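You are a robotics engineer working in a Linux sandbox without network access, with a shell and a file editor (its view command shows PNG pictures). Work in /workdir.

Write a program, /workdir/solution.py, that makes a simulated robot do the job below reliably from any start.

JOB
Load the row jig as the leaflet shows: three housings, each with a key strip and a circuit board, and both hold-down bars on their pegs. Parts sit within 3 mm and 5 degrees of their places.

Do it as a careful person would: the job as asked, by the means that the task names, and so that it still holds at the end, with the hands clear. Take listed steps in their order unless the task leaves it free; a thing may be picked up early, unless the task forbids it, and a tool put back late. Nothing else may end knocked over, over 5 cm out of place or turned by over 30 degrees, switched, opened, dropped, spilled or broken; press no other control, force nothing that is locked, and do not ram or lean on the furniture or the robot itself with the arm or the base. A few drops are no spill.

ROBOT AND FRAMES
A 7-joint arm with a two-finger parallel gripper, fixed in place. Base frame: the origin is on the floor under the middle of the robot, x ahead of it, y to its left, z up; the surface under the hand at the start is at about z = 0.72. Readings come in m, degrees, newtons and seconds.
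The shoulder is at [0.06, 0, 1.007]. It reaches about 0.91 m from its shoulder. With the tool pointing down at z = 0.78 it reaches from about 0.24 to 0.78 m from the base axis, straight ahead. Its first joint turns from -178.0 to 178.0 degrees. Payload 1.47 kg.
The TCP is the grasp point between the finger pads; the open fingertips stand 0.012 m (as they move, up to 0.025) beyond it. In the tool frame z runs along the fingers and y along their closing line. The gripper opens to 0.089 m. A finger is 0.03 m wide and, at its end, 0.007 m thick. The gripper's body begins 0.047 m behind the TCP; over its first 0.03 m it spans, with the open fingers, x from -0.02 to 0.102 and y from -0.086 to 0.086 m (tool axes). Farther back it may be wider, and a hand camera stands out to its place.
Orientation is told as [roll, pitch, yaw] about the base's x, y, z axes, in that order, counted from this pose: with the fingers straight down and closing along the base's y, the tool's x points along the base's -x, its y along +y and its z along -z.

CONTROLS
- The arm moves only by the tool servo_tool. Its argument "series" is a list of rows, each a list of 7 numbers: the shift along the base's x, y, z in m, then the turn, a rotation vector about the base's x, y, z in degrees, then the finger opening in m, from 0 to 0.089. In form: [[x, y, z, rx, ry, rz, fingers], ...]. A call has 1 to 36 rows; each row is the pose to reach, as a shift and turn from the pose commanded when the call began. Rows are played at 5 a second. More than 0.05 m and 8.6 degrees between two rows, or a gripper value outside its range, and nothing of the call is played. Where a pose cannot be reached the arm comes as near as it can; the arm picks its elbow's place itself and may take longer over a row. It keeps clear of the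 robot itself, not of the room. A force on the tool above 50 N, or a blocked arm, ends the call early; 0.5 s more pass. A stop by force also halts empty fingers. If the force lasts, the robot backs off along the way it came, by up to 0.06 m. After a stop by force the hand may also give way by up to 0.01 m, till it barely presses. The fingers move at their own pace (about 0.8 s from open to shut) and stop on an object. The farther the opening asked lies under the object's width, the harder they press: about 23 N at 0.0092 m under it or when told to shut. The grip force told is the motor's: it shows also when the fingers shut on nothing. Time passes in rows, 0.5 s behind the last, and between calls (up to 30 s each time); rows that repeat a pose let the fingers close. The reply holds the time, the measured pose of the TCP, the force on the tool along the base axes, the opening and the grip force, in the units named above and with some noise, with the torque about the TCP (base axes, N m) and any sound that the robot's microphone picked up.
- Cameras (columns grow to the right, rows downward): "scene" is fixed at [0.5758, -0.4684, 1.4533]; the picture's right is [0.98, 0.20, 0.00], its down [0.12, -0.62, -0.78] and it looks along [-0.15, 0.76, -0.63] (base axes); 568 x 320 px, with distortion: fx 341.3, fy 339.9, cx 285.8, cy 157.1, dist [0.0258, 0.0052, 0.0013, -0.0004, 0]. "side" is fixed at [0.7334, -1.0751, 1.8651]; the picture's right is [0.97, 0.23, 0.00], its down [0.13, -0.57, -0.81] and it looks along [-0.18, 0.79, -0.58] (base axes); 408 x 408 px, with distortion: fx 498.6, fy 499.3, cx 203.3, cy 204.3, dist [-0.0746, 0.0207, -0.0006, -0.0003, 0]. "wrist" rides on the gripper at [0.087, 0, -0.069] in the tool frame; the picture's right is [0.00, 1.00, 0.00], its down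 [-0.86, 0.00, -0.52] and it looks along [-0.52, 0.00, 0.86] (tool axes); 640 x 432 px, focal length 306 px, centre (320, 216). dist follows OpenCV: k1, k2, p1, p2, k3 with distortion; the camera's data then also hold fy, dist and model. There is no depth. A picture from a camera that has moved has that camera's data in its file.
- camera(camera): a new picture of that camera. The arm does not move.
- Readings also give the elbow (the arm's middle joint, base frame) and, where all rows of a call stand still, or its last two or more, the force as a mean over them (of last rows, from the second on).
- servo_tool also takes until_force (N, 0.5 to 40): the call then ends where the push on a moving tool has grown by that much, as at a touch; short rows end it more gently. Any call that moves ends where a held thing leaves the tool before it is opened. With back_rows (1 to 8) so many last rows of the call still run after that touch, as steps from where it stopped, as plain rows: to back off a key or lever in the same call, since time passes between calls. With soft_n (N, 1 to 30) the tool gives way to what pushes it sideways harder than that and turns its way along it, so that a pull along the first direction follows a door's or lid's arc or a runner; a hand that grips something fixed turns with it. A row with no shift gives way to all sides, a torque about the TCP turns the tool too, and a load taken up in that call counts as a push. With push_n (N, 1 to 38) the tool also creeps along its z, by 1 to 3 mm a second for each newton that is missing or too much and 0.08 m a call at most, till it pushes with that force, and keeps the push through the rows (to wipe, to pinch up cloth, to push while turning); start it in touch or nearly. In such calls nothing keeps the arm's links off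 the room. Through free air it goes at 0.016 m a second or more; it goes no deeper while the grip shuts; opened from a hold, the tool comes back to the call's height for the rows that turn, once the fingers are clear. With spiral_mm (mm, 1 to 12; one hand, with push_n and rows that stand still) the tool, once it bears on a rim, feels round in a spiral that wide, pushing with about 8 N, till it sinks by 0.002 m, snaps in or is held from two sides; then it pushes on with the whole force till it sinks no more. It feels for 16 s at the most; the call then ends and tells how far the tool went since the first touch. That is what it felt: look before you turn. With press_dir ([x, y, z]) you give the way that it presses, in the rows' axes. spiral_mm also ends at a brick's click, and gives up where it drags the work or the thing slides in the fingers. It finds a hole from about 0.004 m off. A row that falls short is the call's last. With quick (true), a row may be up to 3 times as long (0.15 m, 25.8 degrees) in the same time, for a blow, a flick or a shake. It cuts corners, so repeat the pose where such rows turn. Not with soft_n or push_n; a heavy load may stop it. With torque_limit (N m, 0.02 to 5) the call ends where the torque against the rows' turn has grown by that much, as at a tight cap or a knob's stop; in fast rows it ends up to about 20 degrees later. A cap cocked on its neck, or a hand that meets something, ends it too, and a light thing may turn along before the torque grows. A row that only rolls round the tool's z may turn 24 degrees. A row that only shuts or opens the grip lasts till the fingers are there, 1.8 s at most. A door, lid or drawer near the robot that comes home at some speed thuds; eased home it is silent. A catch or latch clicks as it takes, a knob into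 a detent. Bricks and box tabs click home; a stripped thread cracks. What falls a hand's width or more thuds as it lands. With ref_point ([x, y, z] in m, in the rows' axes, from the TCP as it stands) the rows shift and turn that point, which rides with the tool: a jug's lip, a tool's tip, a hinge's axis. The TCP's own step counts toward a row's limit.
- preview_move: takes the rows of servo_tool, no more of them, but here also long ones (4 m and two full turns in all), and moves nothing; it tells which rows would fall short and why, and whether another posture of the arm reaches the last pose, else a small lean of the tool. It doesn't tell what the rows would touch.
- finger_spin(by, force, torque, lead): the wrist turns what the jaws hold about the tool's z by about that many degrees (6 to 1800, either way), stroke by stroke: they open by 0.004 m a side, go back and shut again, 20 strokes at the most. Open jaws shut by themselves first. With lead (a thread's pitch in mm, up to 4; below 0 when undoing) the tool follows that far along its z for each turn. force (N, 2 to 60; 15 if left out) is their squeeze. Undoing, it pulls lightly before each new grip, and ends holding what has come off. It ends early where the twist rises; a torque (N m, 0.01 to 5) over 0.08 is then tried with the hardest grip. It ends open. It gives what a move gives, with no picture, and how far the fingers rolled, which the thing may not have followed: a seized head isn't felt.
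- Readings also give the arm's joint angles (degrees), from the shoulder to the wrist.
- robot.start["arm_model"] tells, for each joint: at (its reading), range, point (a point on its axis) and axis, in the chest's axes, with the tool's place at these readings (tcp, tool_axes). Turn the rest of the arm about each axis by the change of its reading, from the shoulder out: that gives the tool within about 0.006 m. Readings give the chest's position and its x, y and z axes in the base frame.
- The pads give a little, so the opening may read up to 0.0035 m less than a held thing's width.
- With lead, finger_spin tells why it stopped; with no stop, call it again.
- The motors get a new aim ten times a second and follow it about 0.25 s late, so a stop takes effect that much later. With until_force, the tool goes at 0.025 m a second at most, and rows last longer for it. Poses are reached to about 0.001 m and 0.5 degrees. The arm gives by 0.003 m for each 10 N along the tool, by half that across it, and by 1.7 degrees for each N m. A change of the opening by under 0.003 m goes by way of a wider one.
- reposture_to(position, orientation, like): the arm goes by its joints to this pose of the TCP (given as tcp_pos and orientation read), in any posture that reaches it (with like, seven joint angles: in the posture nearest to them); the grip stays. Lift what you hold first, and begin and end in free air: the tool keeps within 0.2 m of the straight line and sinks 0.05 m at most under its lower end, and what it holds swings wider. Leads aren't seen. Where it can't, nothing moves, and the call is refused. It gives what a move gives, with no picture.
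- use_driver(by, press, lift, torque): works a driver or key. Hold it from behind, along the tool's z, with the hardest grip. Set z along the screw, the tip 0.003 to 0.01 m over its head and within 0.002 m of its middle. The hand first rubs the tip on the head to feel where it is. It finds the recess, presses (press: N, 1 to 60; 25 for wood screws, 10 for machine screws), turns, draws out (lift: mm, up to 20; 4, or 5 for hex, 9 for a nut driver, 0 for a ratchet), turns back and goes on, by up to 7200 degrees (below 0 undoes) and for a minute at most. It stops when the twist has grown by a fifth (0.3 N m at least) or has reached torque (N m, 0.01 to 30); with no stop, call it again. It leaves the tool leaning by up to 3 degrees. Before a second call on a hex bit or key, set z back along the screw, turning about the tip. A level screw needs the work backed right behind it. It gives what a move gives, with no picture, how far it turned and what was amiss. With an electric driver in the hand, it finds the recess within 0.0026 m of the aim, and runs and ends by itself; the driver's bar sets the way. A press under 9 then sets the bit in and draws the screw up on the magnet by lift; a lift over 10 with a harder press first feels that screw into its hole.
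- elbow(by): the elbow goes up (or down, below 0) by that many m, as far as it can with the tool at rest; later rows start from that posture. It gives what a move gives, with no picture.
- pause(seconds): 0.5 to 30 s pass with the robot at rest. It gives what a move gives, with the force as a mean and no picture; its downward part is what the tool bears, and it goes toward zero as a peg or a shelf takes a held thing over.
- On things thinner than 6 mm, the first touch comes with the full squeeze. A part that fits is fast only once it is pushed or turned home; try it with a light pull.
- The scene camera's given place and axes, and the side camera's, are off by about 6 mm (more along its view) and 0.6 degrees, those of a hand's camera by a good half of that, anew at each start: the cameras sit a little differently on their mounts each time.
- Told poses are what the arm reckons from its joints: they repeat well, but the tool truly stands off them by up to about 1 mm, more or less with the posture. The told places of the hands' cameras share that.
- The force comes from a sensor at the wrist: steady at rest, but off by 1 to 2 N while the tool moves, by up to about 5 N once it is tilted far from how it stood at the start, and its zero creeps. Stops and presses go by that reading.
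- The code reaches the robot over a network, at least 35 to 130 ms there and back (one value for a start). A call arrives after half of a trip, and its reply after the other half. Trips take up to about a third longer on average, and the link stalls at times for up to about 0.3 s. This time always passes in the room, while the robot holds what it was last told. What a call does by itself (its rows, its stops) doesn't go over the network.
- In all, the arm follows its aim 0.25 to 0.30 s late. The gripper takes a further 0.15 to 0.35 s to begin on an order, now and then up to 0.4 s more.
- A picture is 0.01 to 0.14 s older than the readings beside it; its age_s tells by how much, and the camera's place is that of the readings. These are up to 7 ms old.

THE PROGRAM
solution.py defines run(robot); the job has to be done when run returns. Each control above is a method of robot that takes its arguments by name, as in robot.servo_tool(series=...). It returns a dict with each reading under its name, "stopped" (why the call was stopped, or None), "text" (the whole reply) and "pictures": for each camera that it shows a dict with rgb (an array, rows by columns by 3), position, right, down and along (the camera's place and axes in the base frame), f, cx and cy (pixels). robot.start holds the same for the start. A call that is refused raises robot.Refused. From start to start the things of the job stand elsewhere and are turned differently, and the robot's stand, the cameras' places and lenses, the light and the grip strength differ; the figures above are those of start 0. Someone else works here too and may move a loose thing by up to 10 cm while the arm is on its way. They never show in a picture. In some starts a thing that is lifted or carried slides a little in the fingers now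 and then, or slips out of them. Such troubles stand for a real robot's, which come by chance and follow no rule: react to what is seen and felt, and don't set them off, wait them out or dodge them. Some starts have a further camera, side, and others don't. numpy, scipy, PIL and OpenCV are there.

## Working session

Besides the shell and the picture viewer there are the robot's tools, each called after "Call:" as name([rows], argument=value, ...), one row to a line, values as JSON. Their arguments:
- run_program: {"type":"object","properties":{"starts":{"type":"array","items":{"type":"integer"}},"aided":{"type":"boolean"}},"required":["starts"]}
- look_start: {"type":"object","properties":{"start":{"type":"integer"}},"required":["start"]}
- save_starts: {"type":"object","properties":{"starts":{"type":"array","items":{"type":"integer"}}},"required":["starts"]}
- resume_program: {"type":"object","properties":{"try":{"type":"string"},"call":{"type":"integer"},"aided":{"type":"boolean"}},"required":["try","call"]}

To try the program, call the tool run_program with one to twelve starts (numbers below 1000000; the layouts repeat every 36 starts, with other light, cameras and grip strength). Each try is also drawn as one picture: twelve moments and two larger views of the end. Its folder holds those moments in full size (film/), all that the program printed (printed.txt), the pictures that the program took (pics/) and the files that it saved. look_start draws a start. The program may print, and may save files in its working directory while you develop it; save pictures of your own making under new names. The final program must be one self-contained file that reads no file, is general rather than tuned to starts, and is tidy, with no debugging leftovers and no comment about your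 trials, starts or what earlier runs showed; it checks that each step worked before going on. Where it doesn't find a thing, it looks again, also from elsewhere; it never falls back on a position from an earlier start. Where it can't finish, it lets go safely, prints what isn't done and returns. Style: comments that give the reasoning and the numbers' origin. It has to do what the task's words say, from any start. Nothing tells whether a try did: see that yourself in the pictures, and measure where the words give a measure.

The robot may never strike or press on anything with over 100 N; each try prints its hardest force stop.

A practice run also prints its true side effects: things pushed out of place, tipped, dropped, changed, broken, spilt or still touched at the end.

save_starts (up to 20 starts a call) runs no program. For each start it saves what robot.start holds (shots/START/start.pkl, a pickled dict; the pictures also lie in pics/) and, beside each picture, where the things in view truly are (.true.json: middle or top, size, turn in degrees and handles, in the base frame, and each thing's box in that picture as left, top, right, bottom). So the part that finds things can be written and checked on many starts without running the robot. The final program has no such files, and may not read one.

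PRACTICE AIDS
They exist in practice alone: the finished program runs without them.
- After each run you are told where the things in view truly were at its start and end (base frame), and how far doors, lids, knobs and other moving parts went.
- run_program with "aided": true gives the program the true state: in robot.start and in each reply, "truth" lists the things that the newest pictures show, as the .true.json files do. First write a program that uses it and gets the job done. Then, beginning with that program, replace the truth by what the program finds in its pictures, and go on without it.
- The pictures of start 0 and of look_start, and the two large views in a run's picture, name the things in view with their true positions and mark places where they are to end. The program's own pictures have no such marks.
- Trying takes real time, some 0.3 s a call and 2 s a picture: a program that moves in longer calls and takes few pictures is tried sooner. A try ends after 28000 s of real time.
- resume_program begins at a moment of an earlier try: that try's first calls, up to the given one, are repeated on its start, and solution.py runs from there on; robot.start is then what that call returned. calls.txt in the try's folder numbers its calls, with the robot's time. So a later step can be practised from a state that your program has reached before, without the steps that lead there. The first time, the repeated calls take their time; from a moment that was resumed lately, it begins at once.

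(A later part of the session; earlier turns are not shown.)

```bash
cd /workdir/dev; sed -n 1,480p job.py
```

```text
# ---------------------------------------------------------------- the parts and their places

# A way to take a part, in its frame and in mm: where the fingertips go, the heading of the tool's x,
# the width between the pads, the gap a side on the way down, by how much the tips may end too high,
# and how much this grip is disliked. A grip with `rolls` is for a part that has rolled over by so many degrees:
# the hand stays upright, with its tips 5 mm below the given point and `off` from it along the tool's x.
Grip = namedtuple('Grip', 'x y z yaw width gap spare cost rolls off', defaults=[None, 0])

# lies: the usual height of its origin when loose; half: half its length and width; alike: looks the same when turned
# by 180 degrees; sure, good: scores from which a fit is believed, and is not bettered by trying on;
# entry: from how high above its place it can first touch the jig; off: how far from its place it may be measured
# and still count as seated: the job's 3 mm, less 1 mm for the error of measuring; aim: where it is put, from its place;
# rests: the other rolls, in degrees, at which it can come to rest.
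Kind = namedtuple('Kind', 'name shape grips lies half alike sure good entry off aim rests',
                  defaults=[2 * MM, np.eye(4), ()])

LENGTHWISE = np.pi / 2
JIG = jig_shape()
HOUSING = Kind('housing', housing_shape(),
               # Beyond 55 mm from the middle the fingers would meet the nest's guides.
               [Grip(x, 0, 3, 0, 69.5, 6, 8, abs(x) / 30) for x in (0, -25, 25, -50, 50)],
               lies=0, half=(0.125, 0.034), alike=False, sure=0.55, good=0.7, entry=0.022,
               off=5 * MM)      # its nest leaves it 1.2 mm of play, and outside the nest it lies 15 mm too high
STRIP = Kind('key strip', strip_shape(),
             [Grip(x, 0, 1.5, 0, 16, 4.5, 4.5, abs(x) / 30) for x in (0, -15, 15, -30, 30, -45, 45, -58, 58)]
             + [Grip(x, 0, 5.5, 0, 14, 5, 4, 6 + abs(x) / 30, rolls=(0, 110)) for x in (0, -15, 15, -45, 45)]
             # By the two middle keys, with the corner of a leaning finger.
             + [Grip(0, 0, -1, LENGTHWISE, 31, 3, 1.5, 0, rolls=(110, 180), off=-10)],
             lies=0.011, half=(0.0656, 0.008), alike=True, sure=0.6, good=0.8, entry=0.004, rests=(-55, 55, 180))
BOARD = Kind('circuit board', board_shape(),
             # By its edges; by the connectors only where the fingers have no room beside it.
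             [Grip(x, 0, -7, 0, 59, 4, 3, abs(x) / 10) for x in (0, -12, 12, -25, 25)]
             + [Grip(49.5, -4, 1, LENGTHWISE, 7, 5, 2.5, 6)],
             lies=0.017, half=(0.0735, 0.029), alike=False, sure=0.45, good=0.7, entry=0.008,
             aim=mm(-0.6, 0.5, 0))      # away from the ribs on the housing's front wall and beside its right post
BAR = Kind('hold-down bar', bar_shape(),
           # By the knob; by the bar itself only where the knob can't be had.
           [Grip(0, 0, 11.5, 0, 18, 11, 8, 0)]
           + [Grip(0, 0, z, LENGTHWISE, 18, 8, 3.5, z / 8, rolls=(20, 110)) for z in (28, 35)]
           + [Grip(x, 0, 5, 0, 14, 7, 5, 8, rolls=(0, 110)) for x in (-44, 44)]
           + [Grip(0, 0, 5, 0, 14, 7, 5, 0, rolls=(110, 180))],
           lies=0, half=(0.143, 0.008), alike=True, sure=0.7, good=0.8, entry=0.027, rests=(-90, 90, 180))
KINDS = [HOUSING, STRIP, BOARD, BAR]

# A part's place: in the frame of the jig, or of the housing in the seat `base`.
Seat = namedtuple('Seat', 'name kind base offset')


def leaflet():
    """The places in the leaflet's order: housings, strips, boards, bars."""
    rows = {'front': -88, 'middle': 0, 'back': 88}
    seats = [Seat(f'{row} housing', HOUSING, None, mm(0, y, 10.2)) for row, y in rows.items()]
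    seats += [Seat(f'{row} key strip', STRIP, f'{row} housing', mm(0, 21.2, 3.5)) for row in rows]
    seats += [Seat(f'{row} circuit board', BOARD, f'{row} housing', mm(0, 1.4, 16)) for row in rows]
    return seats + [Seat(f'{side} hold-down bar', BAR, None, mm(x, -0.8, 31.2) @ flat(0, 0, 0, np.pi / 2))
                    for side, x in (('left', -93.5), ('right', 93.5))]


class Part:
    """A part as last seen. It is in `doubt` once something may have moved it."""

    def __init__(self, kind, T):
        self.kind, self.pose = kind, T
        self.seat = None
        self.doubt = False

    def face(self, T):
        """Counts a part that looks the same both ways as pointing the way of T."""
        if self.kind.alike and self.pose[:3, 0] @ T[:3, 0] < 0:
            self.pose = self.pose @ flat(0, 0, 0, np.pi)

    def is_at(self, T):
        """Whether a part of this kind at T would have to be this very one."""
        D = inv(rolled(self.pose, -roll_of(self.pose))) @ rolled(T, -roll_of(T))
        return abs(D[0, 3]) < 1.5 * self.kind.half[0] and abs(D[1, 3]) < 7 * MM and abs(D[2, 3]) < 10 * MM

    def corners(self):
        return np.array([(*(np.array(self.kind.half) * signs), 0) for signs in product((-1, 1), repeat=2)])


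def hand(grip, flip, pitch, roll, part_roll=0):
    """The tool's pose in the part's frame."""
    turn = flat(0, 0, 0, grip.yaw + flip * np.pi) @ pose(turn=(roll, 0, 0)) @ pose(turn=(0, pitch, 0))
    if grip.rolls:
        tips = pose(turn=(-part_roll, 0, 0)) @ turn @ mm(grip.off, 0, -5)
    else:       # a leaning hand is raised so that its lowest corner keeps the depth
        tips = mm(0, 0, 15 * abs(np.sin(pitch)) + grip.width / 2 * abs(np.sin(roll))) @ turn
    return mm(grip.x, grip.y, grip.z) @ tips @ flat(0, 0, tip_length(grip.width * MM), np.pi) @ DOWN


def least_roll(G):
    """How nearly level a hand that holds a part at G can set it down. By the size of its body and wrist, the hand
    can lean over the bench by 60 degrees with the camera up, by 25 with the camera down, and hardly sideways."""
    rolls = np.array(sorted(range(-180, 181), key=abs)) * DEG
    x, y, z = G[:3, :3].T @ (0 * rolls, np.sin(rolls), np.cos(rolls))       # the vertical, in the tool's axes
    can = (z < 0) & (x < np.sin(60 * DEG)) & (x > -np.sin(25 * DEG)) & (abs(y) < np.sin(6 * DEG))
    return rolls[can.argmax()]


class Mishap(Exception):
    """A step did not work; the part has to be looked for and taken anew."""


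# ---------------------------------------------------------------- the job

# How a part may lie after a fall, and how it may sit in the fingers without and with a slide.
FALLEN = np.array([8 * MM, 8 * MM, 10 * MM, 14 * DEG, 10 * DEG, 5 * DEG])
FIRM = np.array([0.4 * MM, 0.7 * MM, 0.4 * MM, 0.7 * DEG, 0.5 * DEG, 0.7 * DEG])
SLID = np.array([6 * MM, 1 * MM, 5 * MM, 2 * DEG, 6 * DEG, 1 * DEG])
# The arm's own error from one posture to another is up to 1 mm.
KNOWN = np.array([0.6 * MM, 0.6 * MM, 0.4 * MM, 0.1 * DEG, 0.1 * DEG, 0.15 * DEG])
# A fallen part may lie on the bench, on the tray, in a housing or on top of one.
HEIGHTS = np.array([2, 14, 26, 38]) * MM


class Job:
    def __init__(self, robot):
        self.robot = robot
        self.arm = Arm(robot)
        self.seats = leaflet()
        self.jig = None
        self.parts = []
        self.homes = []         # (kind, pose) where parts lay at first: free places, once these are gone
        self.failed = []        # (grip, tool pose) of the attempts that failed since a part was last taken
        self.held = None        # the pose, in the tool frame, of the part in the fingers
        self.width = 0
        self.touched = False    # whether the hand has been at work since the last look over the whole jig

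    def things(self, but=()):
        return [(JIG, self.jig)] + [(p.kind.shape, p.pose) for p in self.parts if p not in but]

    def part_in(self, name):
        return next((p for p in self.parts if p.seat == name), None)

    def next_seat(self):
        return next((seat for seat in self.seats if not self.part_in(seat.name)), None)

    def place_of(self, seat):
        if seat.base is None:
            return self.jig @ seat.offset
        # A housing lies flat on the jig; only its play in the nest is taken from the pictures, at its rim.
        T = inv(self.jig) @ self.part_in(seat.base).pose @ mm(0, 0, 20)
        return self.jig @ flat(T[0, 3], T[1, 3], 10.2 * MM, yaw_of(T)) @ seat.offset

    def sits(self, part, seat):
        """Tilt is judged by the corners' heights, since the roll of a narrow part is hard to see."""
        place, off = self.place_of(seat), part.kind.off
        part.face(place)
        miss = inv(place) @ part.pose
        return (np.hypot(*miss[:2, 3]) < off and abs(yaw_of(miss)) < 3.5 * DEG and miss[2, 2] > 0
                and apply(miss, part.corners())[:, 2].max() < off and miss[2, 3] > -off - 1 * MM)

    # ------------------------------------------------------------ looking

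    def find_jig(self):
        """Finds the jig, and from five views of it the hand camera's mounting error and colour cast."""
        arm = self.arm
        guesses = [T for name, picture in self.robot.start['pictures'].items() if name != 'wrist'
                   for _, T in search(JIG, [View(picture)], flat(0.2, 0, BENCH), (0.6, 0.8),
                                      np.arange(0, 90, 3) * DEG, 6 * MM, 1)]
        # Failing these, the hand camera goes round the bench within the arm's reach.
        guesses += [flat(0, 0, BENCH, a * DEG) @ flat(0.5, 0, 0) for a in (0, 25, -25, 50, -50, 75, -75)]
        for guess in guesses:
            if not arm.travel(eye_pose(guess[:3, 3], azimuth(guess), 0.34, 12 * DEG)):
                continue
            views = [arm.look()]
            T = search(JIG, views, flat(*guess[:3, 3]), (0.15, 0.15), np.arange(0, 180, 2) * DEG, 3 * MM, 1)[0][1]
            best = max((fit(JIG, T @ flat(0, 0, 0, k * np.pi / 2), views, LOOSE, FAR) for k in range(4)),
                       key=lambda f: f.score)
            if best.score < 0.55:
                continue
            T = flat(*best.pose[:2, 3], BENCH, yaw_of(best.pose))
            # Opposite views tell the camera's shift from the jig's; two side by side tell its roll from the jig's yaw.
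            for turn, along, height, slant in ((0, 0, 0.23, 31), (90, 0.15, 0.28, 8), (90, -0.15, 0.28, 8),
                                               (180, 0, 0.23, 31)):
                arm.travel(eye_pose(apply(T, (along, 0, 0)), yaw_of(T) + turn * DEG, height, slant * DEG))
                views.append(arm.look())
            best = fit(JIG, T, views, LYING, ((12, ROUGH),) + FAR, mount=True)
            if best.score > 0.65:
                self.jig = best.pose
                arm.fix = inv(views[0].told) @ views[0].camera
                plate = apply(self.jig, np.array(list(product(range(-50, 51, 10), range(-50, 101, 10), [10]))) * MM)
                arm.gain = 170 / np.median(sample(views[0].rgb, views[0].project(plate)[None])[0], 0)
                return True
        return False

    def look_at(self, T, height, shifts):
        """Pictures of a place from `height` above, the camera shifted by (along, across) the jig's rows."""
        u, v, _ = (inv(self.jig) @ T)[:3, 3]
        point = self.jig @ flat(u, min(v, 0.09), 0.015)      # no nearer to the leaflet behind the jig
        # Heading along the rows, the picture's wide side spans the bench; heading outward reaches farthest.
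        headings = sorted(yaw_of(self.jig) + np.array([0, np.pi]), key=lambda h: abs(wrap(h - yaw_of(self.arm.tool))))
        options = [[flat(*self.jig[:3, :2] @ shift) @ eye_pose(point[:3, 3], heading, height, slant * DEG)
                    for shift in shifts]
                   for heading in headings + [azimuth(point)] for slant in (10, 20, 0, 30, -15)]
        poses = min(options, key=lambda poses: sum(
            max(0, abs(stretch(P) - 0.65) - 0.3) + max(0, abs(roll_joint(P)) - 2.2) for P in poses))
        views = []
        for P in poses:
            self.arm.travel(P)
            views.append(self.arm.look())
        # Where the jig is in sight, it shows by how much the arm is off in this posture.
        seen = fit(JIG, self.jig, masked(views, self.things()[1:]), 2 * KNOWN, NEAR)
        if seen.score > 0.6 and seen.seen > 0.3 * len(views):
            for view in views:
                view.camera = self.jig @ inv(seen.pose) @ view.camera
        return views

    def look_round(self, T, height=0.22):
        """Three views from the corners of a triangle, which give heights and tilts too."""
        return self.look_at(T, height, np.array([(0.055, -0.03), (0, 0.05), (-0.055, -0.03)]))

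    def scan(self, kind, views, centre, half_size, heights, count):
        """Replaces what is known of the loose parts of a kind in this region by what the views show."""
        region = flat(*centre[:2, 3], BENCH, yaw_of(self.jig))
        self.parts = [p for p in self.parts if p.kind is not kind or p.seat
                      or (np.abs((inv(region) @ p.pose)[:2, 3]) > half_size).any()]
        yaws = np.arange(0, 360 if kind is BOARD else 180, 2) * DEG
        rough = sorted((hit for z in heights
                        for hit in search(kind.shape, views, raised(region, z), half_size, yaws, 2 * MM, count)),
                       key=lambda hit: -hit[0])
        views = masked(views, self.things(but=[p for p in self.parts if p.doubt or p.kind is kind]))
        fits = []
        for score, T in rough:
            known = [p for p in self.parts if p.kind is kind] + [Part(kind, f.pose) for f in fits if f.score >= kind.good]
            if score < 0.2 or any(p.is_at(T) for p in known):
                continue
            ways = [T, T @ flat(0, 0, 0, np.pi)] if kind is HOUSING else [T]
            best = max((refit(kind.shape, way, views, LOOSE, kind.good, 1) for way in ways), key=lambda f: f.score)
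            # A bar looks much the same from below, so once a grip has failed every way up is tried.
            if score > 0.3 and (best.score < kind.good or self.failed):
                ways += [rolled(T, roll * DEG) for roll in kind.rests]
                best = max([best] + [refit(kind.shape, way, views, FALLEN, kind.good, 6) for way in ways],
                           key=lambda f: f.score)
            fits.append(best)
        for f in sorted(fits, key=lambda f: -f.score):
            # Seen edge on, an outline shrinks to a line that fits almost anywhere.
            if (f.score >= kind.sure and f.seen > 0.6 and tilt_of(f.pose @ kind.shape.upper_side(f.pose)[0]) < 70 * DEG
                    and has_colour(kind.shape, f.pose, views)
                    and not any(p.kind is kind and p.is_at(f.pose) for p in self.parts)):
                self.parts.append(Part(kind, f.pose))

    def sweep(self, kinds, repeat):
        """Looks along the whole bench, to both sides of the jig. A repeated sweep is more thorough,
        and looks from other places."""
        stations = np.arange(-0.42, 0.5, 0.18) + 0.06 * (0, 0, -1, 1)[repeat]
        if (inv(self.jig) @ self.arm.tool)[0, 3] > 0:
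            stations = stations[::-1]
        views = [view for u in stations for view in self.look_at(
            self.jig @ flat(u, 0, 0), 0.32, np.array([(0, -0.05), (0, 0.1)] if repeat else [(0, 0.02)]))]
        for kind in kinds:
            self.scan(kind, views, self.jig @ flat(0, 0.06, 0), (0.64, 0.32), HEIGHTS if repeat else [kind.lies],
                      12 if repeat else 7)

    def find_parts(self):
        self.sweep([HOUSING, STRIP, BOARD, BAR], repeat=0)
        self.homes = [(p.kind, p.pose) for p in self.parts]

    def recheck(self, part):
        """Measures a part where it should be; if it is not there, searches the surroundings."""
        views = self.look_round(part.pose)
        found = refit(part.kind.shape, part.pose, masked(views, self.things(but=[part])), LOOSE, part.kind.good, 3)
        if found.score >= part.kind.good and not self.failed:
            part.pose, part.doubt = found.pose, False
        else:
            self.scan(part.kind, views, part.pose, (0.15, 0.15), HEIGHTS, 5)
        self.inspect(views, part.pose, 0.06)

    def nearest(self, kind, T):
        """The loose part of this kind that lies nearest to T, as just seen; None if there is none to be found."""
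        repeat = 0
        while True:
            loose = [p for p in self.parts if p.kind is kind and not p.seat]
            part = min(loose, key=lambda p: apart(p.pose, T)[0], default=None)
            if part and part.doubt:
                self.recheck(part)
            elif part or repeat == 3:
                return part
            else:
                repeat += 1
                self.sweep([kind], repeat)

    def inspect(self, views, centre, radius):
        """Looks whether the seated parts within this radius still sit."""
        for seat in self.seats:
            part = self.part_in(seat.name)
            if not part or apart(part.pose, centre)[0] > radius or part.kind is STRIP and any(
                    p.kind is BOARD and apart(p.pose, part.pose)[0] < 0.05 for p in self.parts):
                continue        # a board hides the strip under it
            if seat.base is None or self.part_in(seat.base):
                found = refit(part.kind.shape, part.pose, masked(views, self.things(but=[part])), LOOSE,
                              part.kind.good, 2)
                if found.seen < 0.4 * len(views):
                    continue
                if found.score >= part.kind.sure:
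                    part.pose = found.pose
                    if self.sits(part, seat):
                        continue
            part.seat, part.doubt = None, True

    # ------------------------------------------------------------ taking

    def choose_grip(self, part, place):
        """The grip that has room and is within reach, both where the part lies and at its place."""
        relief = Relief(self.jig, self.things(but=[part]))
        route = [raised(P, 0.04) for P in self.route(part, place)]
        lies = roll_of(part.pose)
        grips = [g for g in part.kind.grips for low, high in [g.rolls or (0, 40)] if low <= abs(lies) / DEG <= high]
        options = []
        for grip, flip, pitch, roll in product(grips or part.kind.grips, (0, 1), (0, -10, -20, -30, 10, 20, 30), (0, -5, 5)):
            G = hand(grip, flip, pitch * DEG, roll * DEG, lies)
            take, leave = part.pose @ G, place @ G
            shut, wide = grip.width * MM, (grip.width + 2 * grip.gap) * MM
            short = max(0, relief.depth(take, np.vstack([finger_points(shut), finger_points(wide), BODY])) + 0.5 * MM)
            body = apply(inv(self.jig) @ take, BODY)
            cost = grip.cost + abs(pitch) / 8 + abs(roll) / 2 + 3 * short / (grip.spare * MM)
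            cost += 20 * (short > grip.spare * MM) + 50 * (body[:, 2].min() < 0.035)
            cost += 40 * max(0, body[:, 1].max() - 0.2)                     # the leaflet
            # What cannot be brought all the way is set down and taken anew, so the taking counts most.
            stages = [(2, [take, raised(take, 0.05)])]
            if grip.rolls and grip.yaw:
                cost += max(0, abs(least_roll(G)) - 35 * DEG) / (5 * DEG)   # from 35 degrees a bar falls upright
            if not grip.rolls:
                cost += max(0, relief.depth(leave, finger_points(shut))) / (4 * MM)
                cost += max(0, G[:3, 3] @ G[:3, 0]) / 0.02                  # the camera belongs over the longer end
                stages.append((1, [leave] + [P @ G for P in route]))
            for weight, poses in stages:
                reach, twist = np.max([(stretch(T), abs(roll_joint(T))) for T in poses], 0)
                cost += weight * (150 * max(0, reach - 0.95) + 30 * (reach > 0.992))
                cost += weight * max(0, twist - 115 * DEG) / (20 * DEG)
            # A failure tells against that very hold, and less against all of its style.
            for other, T in self.failed:
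                if (other.yaw, other.rolls) == (grip.yaw, grip.rolls) and np.abs(T - take)[:3, 3].max() < 0.07:
                    cost += 3 + 3 * (np.abs(T - take).max() < 0.01)
            options.append((cost, grip, G, min(short, grip.spare * MM)))
        return min(options, key=lambda option: option[0])[1:]

    def pick(self, part, place):
        """Takes the part and lifts it. Tells whether it is held so that it can be put in its place."""
        arm, kind = self.arm, part.kind
        grip, G, short = self.choose_grip(part, place)
        wide = (grip.width + 2 * grip.gap) * MM
        closing = (part.pose @ G)[:3, 1]
        up = np.cross(np.cross(closing, (0, 0, 1)), closing) / np.hypot(*closing[:2])      # along the pads

        def above(height):
            return pose(height * up) @ part.pose @ G

        # The part may have been moved meanwhile, so it is measured once more from right above.
        arrived = arm.travel(raised(above(0.015), 0.04), wide)
        found = refit(kind.shape, part.pose, masked([arm.look()], self.things(but=[part])), LYING, kind.good, 2)
        part.doubt = True
        self.failed.append((grip, above(0)))
        if found.score < kind.sure:
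            raise Mishap('it is not where it was')
        part.pose = found.pose
        clear = (grip.spare + 8) * MM
        if not (arrived and arm.move(above(clear), until_force=5)):
            raise Mishap('the hand does not get to it')
        arm.settle(above(clear), finger_points(wide), 1.2 * MM)
        arm.move(above(short), step=3 * MM, until_force=3)
        if (arm.tool - above(0))[:3, 3] @ up > (grip.spare + 0.5) * MM:
            raise Mishap('the fingers meet something')
        # 12 mm under the width gives the full grip force. A part that has rolled is less sure in its width.
        arm.fingers((grip.width - 12) * MM)
        if abs(arm.opening - grip.width * MM) > (7 if grip.rolls else 3.5) * MM:
            arm.fingers(wide)
            raise Mishap('the fingers did not close on it')
        # Closing centres the part between the pads; along them it stays where it was seen.
        miss = (inv(arm.tool) @ above(0))[:3, 3] * (1, 0, 1)
        self.held, self.width = pose(miss) @ inv(G), arm.opening
        taken = arm.tool
        self.hold(part, raised(taken, 0.02), step=0.01)
        if not (grip.rolls or self.watch(part)):
            self.hold(part, taken, until_force=3)
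            self.let_go()
            raise Mishap('it does not sit right in the fingers')
        self.failed.clear()
        return not grip.rolls

    def hold(self, part, *targets, **options):
        """A move with a part in the fingers, which close further if it is gone."""
        arrived = self.arm.move(*targets, **options)
        self.check_hold(part)
        return arrived

    def check_hold(self, part):
        part.pose = self.arm.tool @ self.held
        if self.arm.opening < self.width - 3.5 * MM:
            part.pose, self.held = self.arm.earlier @ self.held, None
            raise Mishap('it slipped out of the fingers')

    def watch(self, part):
        """Measures how the part sits in the fingers; gives the view, or None if it isn't made out."""
        kind, view = part.kind, self.arm.look()
        self.check_hold(part)
        guess = view.tool @ self.held
        found = fit(kind.shape, guess, [view], FIRM, NEAR)
        slid = refit(kind.shape, guess, [view], SLID, kind.good, 0 if found.score >= kind.good else 16)
        if slid.score > found.score + 0.06:
            found = slid
        if found.score < kind.sure:
            return None
        self.held, part.pose = inv(view.tool) @ found.pose, found.pose
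        return view

    def let_go(self):
        """Eases the grip first, or the pads would flick a light part round as they spring back.
        Opens by just 3 mm a side, since the fingers stand close to other things, and rises clear."""
        self.arm.fingers(self.width - 3 * MM)
        self.arm.fingers(self.width + 6 * MM)
        self.held = None
        self.arm.move(raised(self.arm.tool, 0.035), step=0.015, hold=0)

    # ------------------------------------------------------------ carrying and placing

    def route(self, part, goal):
        """The corners of the part's way, at the bench's height. It first goes across to the goal's row
        and then along it, and so passes over no other row."""
        start, end = inv(self.jig) @ part.pose, inv(self.jig) @ goal
        (u, v), (u_end, v_end) = start[:2, 3], end[:2, 3]
        corners = [(u, v, start)]
        far = abs(u - u_end) > 0.06
        u = np.clip(u, -0.33, 0.33) if far else u
        if apart(start, end)[1] > 30 * DEG:
            # A wide turn is made level with the jig's middle, away from the leaflet and the robot.
            corners += [(u, 0, start), (u, 0, end)]
        if far:
            row = v_end - 0.02 * (part.kind is STRIP)       # a strip that slips should land inside its housing
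            corners += [(u, row, end), (u_end, row, end)]
        return [self.jig @ pose((x, y, 0), turn_of(like)) for x, y, like in corners + [(u_end, v_end, end)]]

    def carry(self, part, goal):
        """Brings the part over the goal, just high enough, so that nothing comes to harm if it slips."""
        corners = self.route(part, goal)
        way = [corners[0] @ inv(self.held)]
        for P in corners[1:]:
            T = P @ inv(self.held)
            if apart(way[-1], T)[1] > 30 * DEG:     # the turn is made about the part's middle
                middle = halfway(way[-1], T)
                way.append(flat(*(P - middle @ self.held)[:3, 3]) @ middle)
            way.append(T)
        relief = Relief(self.jig, self.things(but=[part]), margin=3)
        points = np.vstack([apply(self.held, faces(part.kind.shape.boxes, 5 * MM)), finger_points(self.width), BODY])
        needed = max(relief.depth(T, points) for A, B in zip(way, way[1:]) for T in leg(A, B, 4 * MM))
        # The parts' rest, which isn't in the relief, is 15 mm high; 8 mm allow for a slide in the fingers.
        height = max(needed + 8 * MM, 0.027, goal[2, 3] - self.jig[2, 3] + part.kind.entry)
        way = [raised(T, height) for T in way]
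        # Slowly with a strip, which would tumble if it fell at speed.
        if not self.hold(part, *way, step=0.015 if part.kind is STRIP else 0.03):
            raise Mishap('the way is blocked')

    def release_pose(self, part, place):
        """Where the part is to be let go. The fingers that hold a strip or a board stand over the housing's
        rim; it is brought down until they almost touch, and falls level for the last centimetre or so."""
        depth = Relief(self.jig, self.things(but=[part])).depth(place @ inv(self.held), finger_points(self.width))
        return raised(place, depth + 2 * MM if depth > 3 * MM else 0)

    def seen_place(self, seat, view):
        """The seat's place as this one picture has it. Where the part is measured in the same picture,
        the errors of arm and camera cancel."""
        base = self.part_in(seat.base) if seat.base else None
        known = self.place_of(seat) @ inv(seat.offset)
        others = [(p.kind.shape, p.pose) for p in self.parts if p is not base]
        seen = fit(base.kind.shape if base else JIG, known, masked([view], others), KNOWN * (2, 2, 1, 1, 1, 2), NEAR)
        return (seen.pose if seen.score > 0.5 else known) @ seat.offset

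    def put(self, part, seat):
        """Lines the carried part up over its place and lowers it. Tells whether it got there."""
        arm, kind = self.arm, part.kind
        blocked = 0
        for tries in range(16):
            view = self.watch(part)
            if not view:
                return False
            place = self.seen_place(seat, view) @ kind.aim
            goal = self.release_pose(part, place)
            hangs = goal[2, 3] > place[2, 3]
```

```bash
cd /workdir/dev; sed -n 480,650p job.py
```

```text
            hangs = goal[2, 3] > place[2, 3]
            down, corners = goal @ inv(self.held), apply(self.held, part.corners())
            if tilt_of(down @ DOWN) > 40 * DEG:
                return False
            miss = apply(view.tool, corners) - apply(down, corners)
            aside, high = np.linalg.norm(miss[:, :2], axis=1).max(), miss[:, 2]
            # A strip's keys have 0.6 mm of play. Where the arm doesn't manage that, more and more has to do.
            play = (0.5 + 0.1 * tries) * MM
            # What is 10 mm into guides or onto pegs finds the rest of its way.
            if aside < (play if hangs else 2 * MM) and high.max() < max(2.5 * MM, kind.entry - 10 * MM):
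                return True
            if (aside < (2 * MM if hangs else play + 0.5 * MM) and high.max() < kind.entry + 2.5 * MM
                    and (high.min() > kind.entry - 2.5 * MM or hangs and not arm.stopped)):
                if blocked == 4:
                    return False
                if not self.hold(part, raised(down, 0 if hangs else -1 * MM), step=3 * MM, until_force=4):
                    blocked += 1
                elif hangs:
                    arm.settle(down, corners, 0.35 * MM)
            else:
                if high.min() < kind.entry - 3 * MM:
                    self.hold(part, raised(arm.tool, kind.entry - high.min()), step=0.01, hold=0)
                self.hold(part, raised(down, kind.entry), step=0.01, until_force=5)
                arm.settle(raised(down, kind.entry), corners, (1 if hangs else 0.6) * MM)
        return False

    def rub_home(self, part, seat):
        """A strip whose keys have caught on the rims of their holes lies too close to the wall to be gripped.
        Dragged sideways it would only roll; rubbed lengthwise with the shut fingers, it yields to the least
        sideways push. So it is first brought level and then over the holes."""
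        arm, place = self.arm, self.place_of(seat)
        G = min((hand(Grip(*[0] * 8), flip, 0, 0) for flip in (0, 1)), key=lambda G: abs(roll_joint(place @ G)))
        _, y, z = apply(inv(place) @ part.pose, (0, 0, 8.7 * MM))
        room = (-5.5 * MM, 2.5 * MM)        # for the fingers' 14 mm between the display's frame and the wall
        top = place @ flat(0, np.clip(y - 1 * MM, *room), z) @ G
        if not arm.travel(raised(top, 0.02), 0):
            raise Mishap('the hand does not get to it')
        arm.settle(raised(top, 0.02), finger_points(0), 0.7 * MM)
        arm.move(raised(top, -3 * MM), step=2 * MM, until_force=2)
        for _ in range(6):
            arm.move(arm.tool, hold=4, push_n=4)
            view = arm.look()
            found = refit(STRIP.shape, part.pose, [view], FALLEN, 0.9, 12)
            _, y, z = (inv(place) @ arm.tool @ inv(G))[:3, 3]
            if found.score < STRIP.sure or z > 0.019:
                break
            part.pose = found.pose
            miss = inv(self.seen_place(seat, view)) @ part.pose
            if miss[2, 3] < 1.5 * MM:
                break
            roll = turn_of(miss)[0]
            push = np.sign(roll) * 2.5 * MM if abs(roll) > 6 * DEG else -miss[1, 3] - np.sign(miss[1, 3]) * 1 * MM
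            # The bosses, 10.9 mm high, leave the fingers 5 mm to either side.
            stroke = (12 if z > 12.2 * MM else 3) * MM
            arm.move(*[place @ flat(x, np.clip(y + share * push, *room), z) @ G
                       for x, share in ((stroke, 0.3), (-stroke, 0.9), (0, 1))], step=3 * MM)
        arm.move(raised(arm.tool, 0.035), step=0.015, hold=0)

    def lay_aside(self, part):
        """Sets the part down on a free place where one of its kind lay, to be taken anew."""
        homes = [T for kind, T in self.homes if kind is part.kind]
        relief = Relief(self.jig, self.things(but=[part]), margin=5)
        points = faces(part.kind.shape.boxes, 5 * MM)
        home = min(homes, key=lambda T: 20 * max(0, relief.depth(T, points)) + apart(T, part.pose)[0]
                   + 10 * max(0, stretch(T @ inv(self.held)) - 0.97), default=part.pose)
        if part.pose[:3, 0] @ home[:3, 0] < 0:
            home = home @ flat(0, 0, 0, np.pi)
        self.carry(part, home)
        self.hold(part, home @ inv(self.held), step=4 * MM, until_force=3)
        self.let_go()

    def turn_back(self, part):
        """Brings a part that has rolled over to the open bench where the housings lay, and turns it toward upright.
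        Held lengthwise, it is turned by leaning the hand. Held across, it is set down and brushed over."""
        arm, G = self.arm, inv(self.held)
        relief = Relief(self.jig, self.things(but=[part]), margin=30)
        points, roll = faces(part.kind.shape.boxes, 5 * MM), least_roll(G)

        def cost(T):
            tool = rolled(T, roll) @ G
            return (50 * max(0, relief.depth(T, points)) + 20 * max(0, stretch(tool) - 0.9)
                    + 20 * max(0, np.abs(apply(inv(self.jig) @ T, points)[:, 1]).max() - 0.16)     # as far as the jig
                    + 0.3 * abs(roll_joint(tool)) + 0.1 * abs(wrap(yaw_of(T) - yaw_of(part.pose))))

        spot = min((T @ flat(0, 0, 0, turn * DEG) for kind, T in self.homes if kind is HOUSING
                    for turn in range(0, 360, 15)), key=cost)
        self.carry(part, rolled(spot, roll_of(part.pose)))
        down, bench = rolled(spot, roll) @ G, Relief(self.jig, [])
        down = raised(down, bench.depth(down, np.vstack([apply(self.held, points), finger_points(self.width)])))
        self.hold(part, raised(down, 0.03), until_force=15)     # in a leaning hand the force reads up to 5 N off
        self.hold(part, raised(down, 1 * MM), step=4 * MM, until_force=3)
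        self.let_go()
        part.pose = spot
        if abs(G[0, 1]) < 0.5:
            # At 11.5 mm a finger passes over an upright part, but meets the upper edge of one that leans.
            start = raised(down, bench.depth(down, finger_points(0.06)) + 11.5 * MM)
            arm.fingers(0.06)
            arm.move(start, pose(np.sign(roll) * 0.045 * spot[:3, 1]) @ start, step=6 * MM, until_force=5)
            arm.move(raised(arm.tool, 0.035), hold=0)

    # ------------------------------------------------------------ the whole

    def bring(self, part, seat):
        place = self.place_of(seat)
        miss = apply(inv(place) @ part.pose, part.corners()) - part.corners()
        if part.kind is STRIP and (np.abs(miss) < (0.012, 0.009, 0.012)).all():
            return self.rub_home(part, seat)
        if not self.pick(part, place):
            return self.turn_back(part)
        self.carry(part, self.release_pose(part, place))
        if self.put(part, seat):
            self.let_go()
            part.pose = place
        else:
            self.lay_aside(part)

    def fill(self, seat, near):
        """One attempt at a seat, with the loose part that lies nearest to `near`. A part counts as seated only
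        once new pictures show it there. Gives where the part was left, or None if there is none."""
        part = self.nearest(seat.kind, near)
        if part is None or self.next_seat() is not seat:
            return part and part.pose
        if self.sits(part, seat):
            part.seat = seat.name
            return part.pose
        self.touched = True
        try:
            self.bring(part, seat)
        except Mishap as mishap:
            print(f'{seat.name}: {mishap}')
            self.set_down()
        part.doubt = True
        return part.pose

    def set_down(self):
        """Lowers whatever is still in the fingers until it bears, and lets go."""
        if self.held is not None:
            self.arm.move(raised(self.arm.tool, BENCH - (self.arm.tool @ self.held)[2, 3]), step=4 * MM, until_force=3)
            self.let_go()

    def load(self):
        """Fills the seats in order, looking over the jig after each of the leaflet's steps."""
        attempts = {seat.name: [] for seat in self.seats}
        while seat := self.next_seat():
            left_at = attempts[seat.name]
            left_at.append(self.fill(seat, left_at[-1] if left_at else self.place_of(seat)))
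            if self.part_in(seat.name):
                if self.touched and all(self.part_in(s.name) for s in self.seats if s.kind is seat.kind):
                    self.touched = False
                    self.inspect(self.look_round(self.jig, 0.25), self.jig, 0.2)
            elif left_at[-1] is None or len(left_at) > 15:
                break


def run(robot):
    job = Job(robot)
    try:
        if job.find_jig():
            job.find_parts()
            job.load()
        else:
            print('The jig was not found.')
    except robot.Refused as refusal:
        print(f'The robot refused a move: {refusal}')
    job.set_down()
    job.arm.move(raised(job.arm.tool, max(0, ABOVE_ALL + 0.08 - job.arm.tool[2, 3])))
    missing = [seat.name for seat in job.seats if not job.part_in(seat.name)]
    print(f'Not in place: {", ".join(missing)}.' if missing else 'The jig is loaded.')
```

```bash
cd /workdir/dev; cat arm.py; cat trace.py; cat p3.py; cat inject.py; cat cfg.py
```

```text
# ---------------------------------------------------------------- the arm

OPEN = 0.089
SHOULDER = np.array([0.06, 0, 1.007])
ABOVE_ALL = BENCH + 0.12        # the TCP's height at which the fingers pass over a bar on top of the pegs


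def azimuth(T):
    return np.arctan2(T[1, 3] - SHOULDER[1], T[0, 3] - SHOULDER[0])


def stretch(T):
    """How far the wrist is from the shoulder, as a share of the straight arm's 0.649 m.
    By the arm's model the wrist lies 0.247 m behind the TCP and 0.076 m beside the tool's axis."""
    flange = T[:3, 3] - 0.247 * T[:3, 2] - SHOULDER
    along = flange @ T[:3, 2]
    return np.hypot(along, np.linalg.norm(flange - along * T[:3, 2]) - 0.076) / 0.649


def roll_joint(T):
    """The last joint's angle for a tool that points down, with the elbow upright."""
    return wrap(azimuth(T) - yaw_of(T))


def raised(T, by):
    return flat(0, 0, by) @ T


def leg(A, B, step):
    """Poses along the straight way from A to B, at most `step` and 8 degrees apart."""
    shift, turn = B[:3, 3] - A[:3, 3], turn_of(B @ inv(A))
    count = int(max(np.linalg.norm(shift) / step, np.linalg.norm(turn) / (8 * DEG))) + 1
    return [pose(A[:3, 3] + share * shift, share * turn) @ pose(turn=turn_of(A))
            for share in np.arange(1, count + 1) / count]


def halfway(A, B):
    """The middle between two tool poses, turning the way on which the last joint stays in its range."""
    turn = wrap(azimuth(B) - azimuth(A)) - (roll_joint(B) - roll_joint(A))
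    return pose((A[:3, 3] + B[:3, 3]) / 2, (0, 0, turn / 2)) @ pose(turn=turn_of(A))


def eye_pose(point, heading, height, slant):
    """The tool pose at which the camera sees the point from `height` away, leaning by `slant`
    toward `heading`. The tool's x points that way too; at a slant of 31 degrees the tool is upright."""
    camera = (flat(*point, heading) @ pose(turn=(0, slant, 0)) @ flat(0, 0, height, -np.pi / 2)
              @ pose(turn=(np.pi, 0, 0)))
    return camera @ inv(MOUNT)


class Arm:
    """Moves the tool to poses in the base frame, and keeps the newest readings."""

    def __init__(self, robot):
        self.robot = robot
        self.grip = OPEN
        self.fix, self.gain = np.eye(4), np.ones(3)
        self.note(robot.start)

    def note(self, reply):
        self.tool = pose(reply['tcp_pos'], Rotation.from_euler('xyz', reply['orientation'], True).as_rotvec()) @ DOWN
        self.earlier = self.tool
        self.opening = reply['opening']
        self.joints = np.array(reply['joint angles'])
        self.stopped = reply['stopped']

    def move(self, *targets, grip=None, step=0.04, hold=2, **options):
        """Goes along straight legs, `step` a row, and tells whether it got there.
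        Rows count from the measured pose, so a lag of the joints behind their aim cancels."""
        self.grip = self.grip if grip is None else float(np.clip(grip, 0, OPEN))
        path = [self.tool]
        for target in targets:
            path += leg(path[-1], target, step)
        while len(path) > 1:
            start, part, path = path[0], path[1:34], path[33:]
            part += [part[-1]] * (hold if len(path) < 2 else 0)
            rows = [[*(T[:3, 3] - start[:3, 3]), *(turn_of(T @ inv(start)) / DEG), self.grip] for T in part]
            self.note(self.robot.servo_tool(series=np.array(rows).tolist(), **options))
            if self.stopped:
                # Fingers take about three rows to close on what has slipped out, which is when the arm stops.
                row = np.argmin([np.abs(T - self.tool).max() for T in part])
                self.earlier = part[max(0, row - 3)]
                return False
        return apart(self.tool, targets[-1])[0] < 5 * MM

    def settle(self, T, points, within):
        """Nudges the tool until these points of it are within so much, sideways, of where T has them.
        Each move misses by a few tenths of a millimetre of its own, so only a share of the miss is made up."""
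        for _ in range(10):
            if np.linalg.norm((apply(self.tool, points) - apply(T, points))[:, :2], axis=1).max() < within:
                break
            miss = inv(self.tool) @ T
            self.move(self.tool @ pose(0.7 * miss[:3, 3], 0.7 * turn_of(miss)))

    def fingers(self, opening):
        self.move(self.tool, grip=opening, hold=0)

    def swing(self, T):
        """Goes through free air by the joints, into the posture with the elbow upright."""
        like = [azimuth(T) / DEG, 0, 0, 110, 0, 70, roll_joint(T) / DEG]
        orientation = Rotation.from_matrix((T @ inv(DOWN))[:3, :3]).as_euler('xyz', True)
        self.note(self.robot.reposture_to(position=T[:3, 3].tolist(), orientation=orientation.tolist(),
                                          like=np.array(like).tolist()))
        self.note(self.robot.pause(seconds=0.5))

    def travel(self, T, grip=OPEN):
        """Takes the empty hand up, across above everything on the bench, and down to T."""
        start, end = (raised(P, max(0, ABOVE_ALL - P[2, 3])) for P in (self.tool, T))
        if start[2, 3] > self.tool[2, 3] + 0.02:
            self.move(start, hold=0)
        if abs(self.joints[2]) > 30:        # the elbow has wandered off to one side
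            self.note(self.robot.elbow(by=0.2))
        upright = abs(self.joints[2]) < 55 and abs(self.joints[6] * DEG - roll_joint(self.tool)) < 90 * DEG
        if upright and self.move(halfway(start, end), end, T, grip=grip):
            return True
        # The arm has wound itself up. A swing may stray and sink, so it is made above the leaflet's stand.
        start, end = (raised(P, max(0, BENCH + 0.33 - P[2, 3])) for P in (self.tool, end))
        self.move(start, grip=grip, hold=0)
        try:
            self.swing(end)
        except self.robot.Refused:
            return self.move(halfway(start, end), end, T)
        return self.move(T)

    def look(self):
        return View(self.robot.camera(camera='wrist')['pictures']['wrist'], self.opening, self.fix, self.gain)


# ======== dev tracing ========
import builtins, pickle, time as _time
_calls = [0]
_job = [None]
def log(*a):
    with open('log.txt', 'a') as f: f.write('[%d] ' % _calls[0] + ' '.join(map(str, a)) + '\n')
def print(*a):
    log('PRINT', *a)
def show(T):
    return ' '.join('%.1f' % v for v in np.r_[T[:3,3]*1000, Rotation.from_matrix(T[:3,:3]).as_euler('xyz',degrees=True)])
def loc(T):
    j = _job[0].jig
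    return '(' + show(T if j is None else inv(j) @ T) + ')'
def wrapm(cls, name, before=None, after=None):
    f = getattr(cls, name)
    def g(self, *a, **k):
        t = _time.process_time()
        if before: before(self, *a, **k)
        r = f(self, *a, **k)
        if after: after(self, r, _time.process_time() - t, *a, **k)
        return r
    setattr(cls, name, g)
_last = [None]
def _note(self, r, t, reply):
    _last[0] = reply
    if reply['stopped']: log('    STOP', reply['stopped'][:70], 'F', reply['contact_force'], 'g', reply['opening'], 'J', reply['joint angles'])
wrapm(Arm, 'note', after=_note)
class _R:
    def __init__(self, r): self._r = r; self.start = r.start; self.Refused = r.Refused
    def __getattr__(self, n):
        f = getattr(self._r, n)
        def g(**k):
            _calls[0] += 1
            r = f(**k)
            if n == 'elbow': log('    elbow J3', _last[0]['joint angles'][2], '->', r['joint angles'][2], r['stopped'])
            if n == 'camera':
                _pics.append(dict(call=_calls[0], opening=_job[0].arm.opening, truth=r.get('truth')))
            return r
        return g
_pics = []
def _state(self):
    return dict(jig=self.jig, fix=self.arm.fix, gain=self.arm.gain, parts=[(p.kind.name, p.pose, p.seat, p.doubt) for p in self.parts],
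                homes=[(k.name, T) for k, T in self.homes], held=self.held, width=self.width, call=_calls[0], npic=len(_pics))
_states = []
wrapm(Arm, 'swing', before=lambda s, T: log('    swing', 'J', s.joints.tolist()))
wrapm(Job, 'find_jig', after=lambda s, r, t: log('jig', r, r and show(s.jig), 'fix', show(s.arm.fix), s.arm.gain.round(2), 'cpu %.1f' % t))
def _scan0(s, kind, views, centre, half, heights, count):
    _states.append(dict(_state(s), what='scan', kind=kind.name, n=len(views), centre=centre, half=half, heights=heights))
def _scan(s, r, t, kind, views, centre, *a):
    log('  scan', kind.name, 'cpu %.1f' % t, [loc(p.pose) for p in s.parts if p.kind is kind and not p.seat])
wrapm(Job, 'scan', _scan0, _scan)
_refit = refit
_verbose = [False]
def refit(shape, guess, views, slack, good, tries):
    f = _refit(shape, guess, views, slack, good, tries)
    _sc.append(([k.name.split()[-1] for k in KINDS if k.shape is shape][0:1] or ['?'], f))
    if _verbose[0]: log('      fit %.2f seen %.2f' % (f.score, f.seen), loc(f.pose), 'd', show(inv(guess) @ f.pose))
    return f
def _on(*a, **k): _verbose[0] = True
def _off(*a, **k): _verbose[0] = False
for _n in ('recheck', 'pick'): wrapm(Job, _n, _on)
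wrapm(Job, 'scan', _off)
wrapm(Job, 'recheck', before=lambda s, p: log('  recheck', p.kind.name, loc(p.pose)))
wrapm(Job, 'inspect', before=_off)
_sc=[]
def _insp(s, r, t, *a):
    log('  inspect', ' '.join('%s%s:%.2f/%.1f' % (k[0][0:2], show(inv(s.jig) @ f.pose).split()[1], f.score, f.seen) for k, f in _sc), 'LOST' * any(p.seat is None and p in s._seated for p in s.parts))
wrapm(Job, 'inspect', lambda s, *a: (_sc.clear(), setattr(s, '_seated', [p for p in s.parts if p.seat])), _insp)
wrapm(Job, 'sweep', before=lambda s, k, repeat: log('sweep', repeat > 0))
def _fill0(s, seat, near):
    log('FILL', seat.name, 't', _last[0]['time_s']); _states.append(dict(_state(s), what='fill', seat=seat.name))
wrapm(Job, 'fill', _fill0, lambda s, r, t, seat, near: s.part_in(seat.name) and log('DONE', seat.name, show(inv(s.place_of(seat)) @ s.part_in(seat.name).pose)))
def _pick0(s, p, place): _states.append(dict(_state(s), what='pick'))
wrapm(Job, 'pick', _pick0)
wrapm(Job, 'choose_grip', after=lambda s, r, t, p, place: log('  grip', loc(p.pose), tuple(r[0])[:3], 'L' * (r[0].yaw > 0), r[0].rolls or '', show(r[1] @ DOWN), 'short %.1f' % (r[2] * 1000), 'stretch %.3f' % stretch(p.pose @ r[1])))
def _watch0(s, p): _verbose[0] = False; s._h = s.held
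def _watch(s, r, t, p): log('    watch', bool(r), loc(p.pose), 'slide', show(inv(s._h) @ s.held), 'g', s.arm.opening, 'J3,7', s.arm.joints[[2, 6]].tolist())
wrapm(Job, 'watch', _watch0, _watch)
wrapm(Job, 'put', after=lambda s, r, t, p, seat: log('  put', r, show(inv(s.place_of(seat)) @ p.pose)))
wrapm(Job, 'lay_aside', before=lambda s, p: log('  LAY ASIDE'))
wrapm(Job, 'turn_back', before=lambda s, p: log('  TURN from', '%.0f to %.0f' % (roll_of(p.pose) / DEG, least_roll(inv(s.held)) / DEG), 'g', s.width), after=lambda s, r, t, p: log('    turned', loc(p.pose), s.arm.joints.tolist()))
wrapm(Job, 'rub_home', before=lambda s, p, seat: (_on(), log('  RUB', show(inv(s.place_of(seat)) @ p.pose))))
_run = run
def run(robot):
    init = Job.__init__
    def i(self, r): init(self, r); _job[0] = self
    Job.__init__ = i
    try:
        _run(_R(robot))
    finally:
        log('end t', _last[0]['time_s'], 'cpu %.0f' % _time.process_time())
        builtins.print([l for l in open('log.txt') if 'PRINT' in l][-1:])
        pickle.dump(dict(states=_states, pics=_pics, end=_state(_job[0])), open('trace.pkl', 'wb'))

def run(robot):
    robot=_R(robot); job=restore(robot); _job[0]=job; _last[0]=robot.start
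    job.seats=job.seats[:globals().get('NSEATS',11)]
    try:
        job.load(); job.arm.move(raised(job.arm.tool,0.05))
    finally:
        log('PRINT', [s.name for s in job.seats if not job.part_in(s.name)]); log('end t', _last[0]['time_s'])
        pickle.dump(dict(states=_states, pics=_pics, end=_state(job)), open('trace.pkl', 'wb'))

# ======== dev fault injection: parts fall during a carry ========
_rng = np.random.default_rng()
_drop = [None]; _drops = {}
_carry = Job.carry
def _carry2(self, part, goal):
    name = self.next_seat().name
    n, p = DROPS.get(part.kind.name, (0, 0))
    if _drops.get(name, 0) < n and _rng.random() < p and apart(part.pose, goal)[0] > 0.03:
        _drops[name] = _drops.get(name, 0) + 1; _drop[0] = self.width
    try: _carry(self, part, goal)
    finally: _drop[0] = None
Job.carry = _carry2
def _servo(self, **k):
    _calls[0] += 1
    if _drop[0] is None: return self._r.servo_tool(**k)
    w, _drop[0] = _drop[0], None
    rows = [list(r) for r in k['series']]; at = int(_rng.integers(1, max(2, len(rows) - 2))); g = rows[0][6]
    rows = (rows + [rows[-1]] * 3)[:at + 3]
    rows = [r[:6] + [min(OPEN, w + 0.005) if i >= at else g] for i, r in enumerate(rows)]
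    self._r.servo_tool(series=rows)
    r = self._r.servo_tool(series=[[0] * 6 + [g]])
    r['stopped'] = f'INJECTED: left the tool in row {at} of {len(k["series"])}'
    return r
_R.servo_tool = _servo
_leaflet = leaflet
def leaflet(): return _leaflet()[:SEATS]
DROPS = {'housing': (2, 1.0), 'circuit board': (3, 1.0), 'hold-down bar': (4, 1.0)}; SEATS = 11
```

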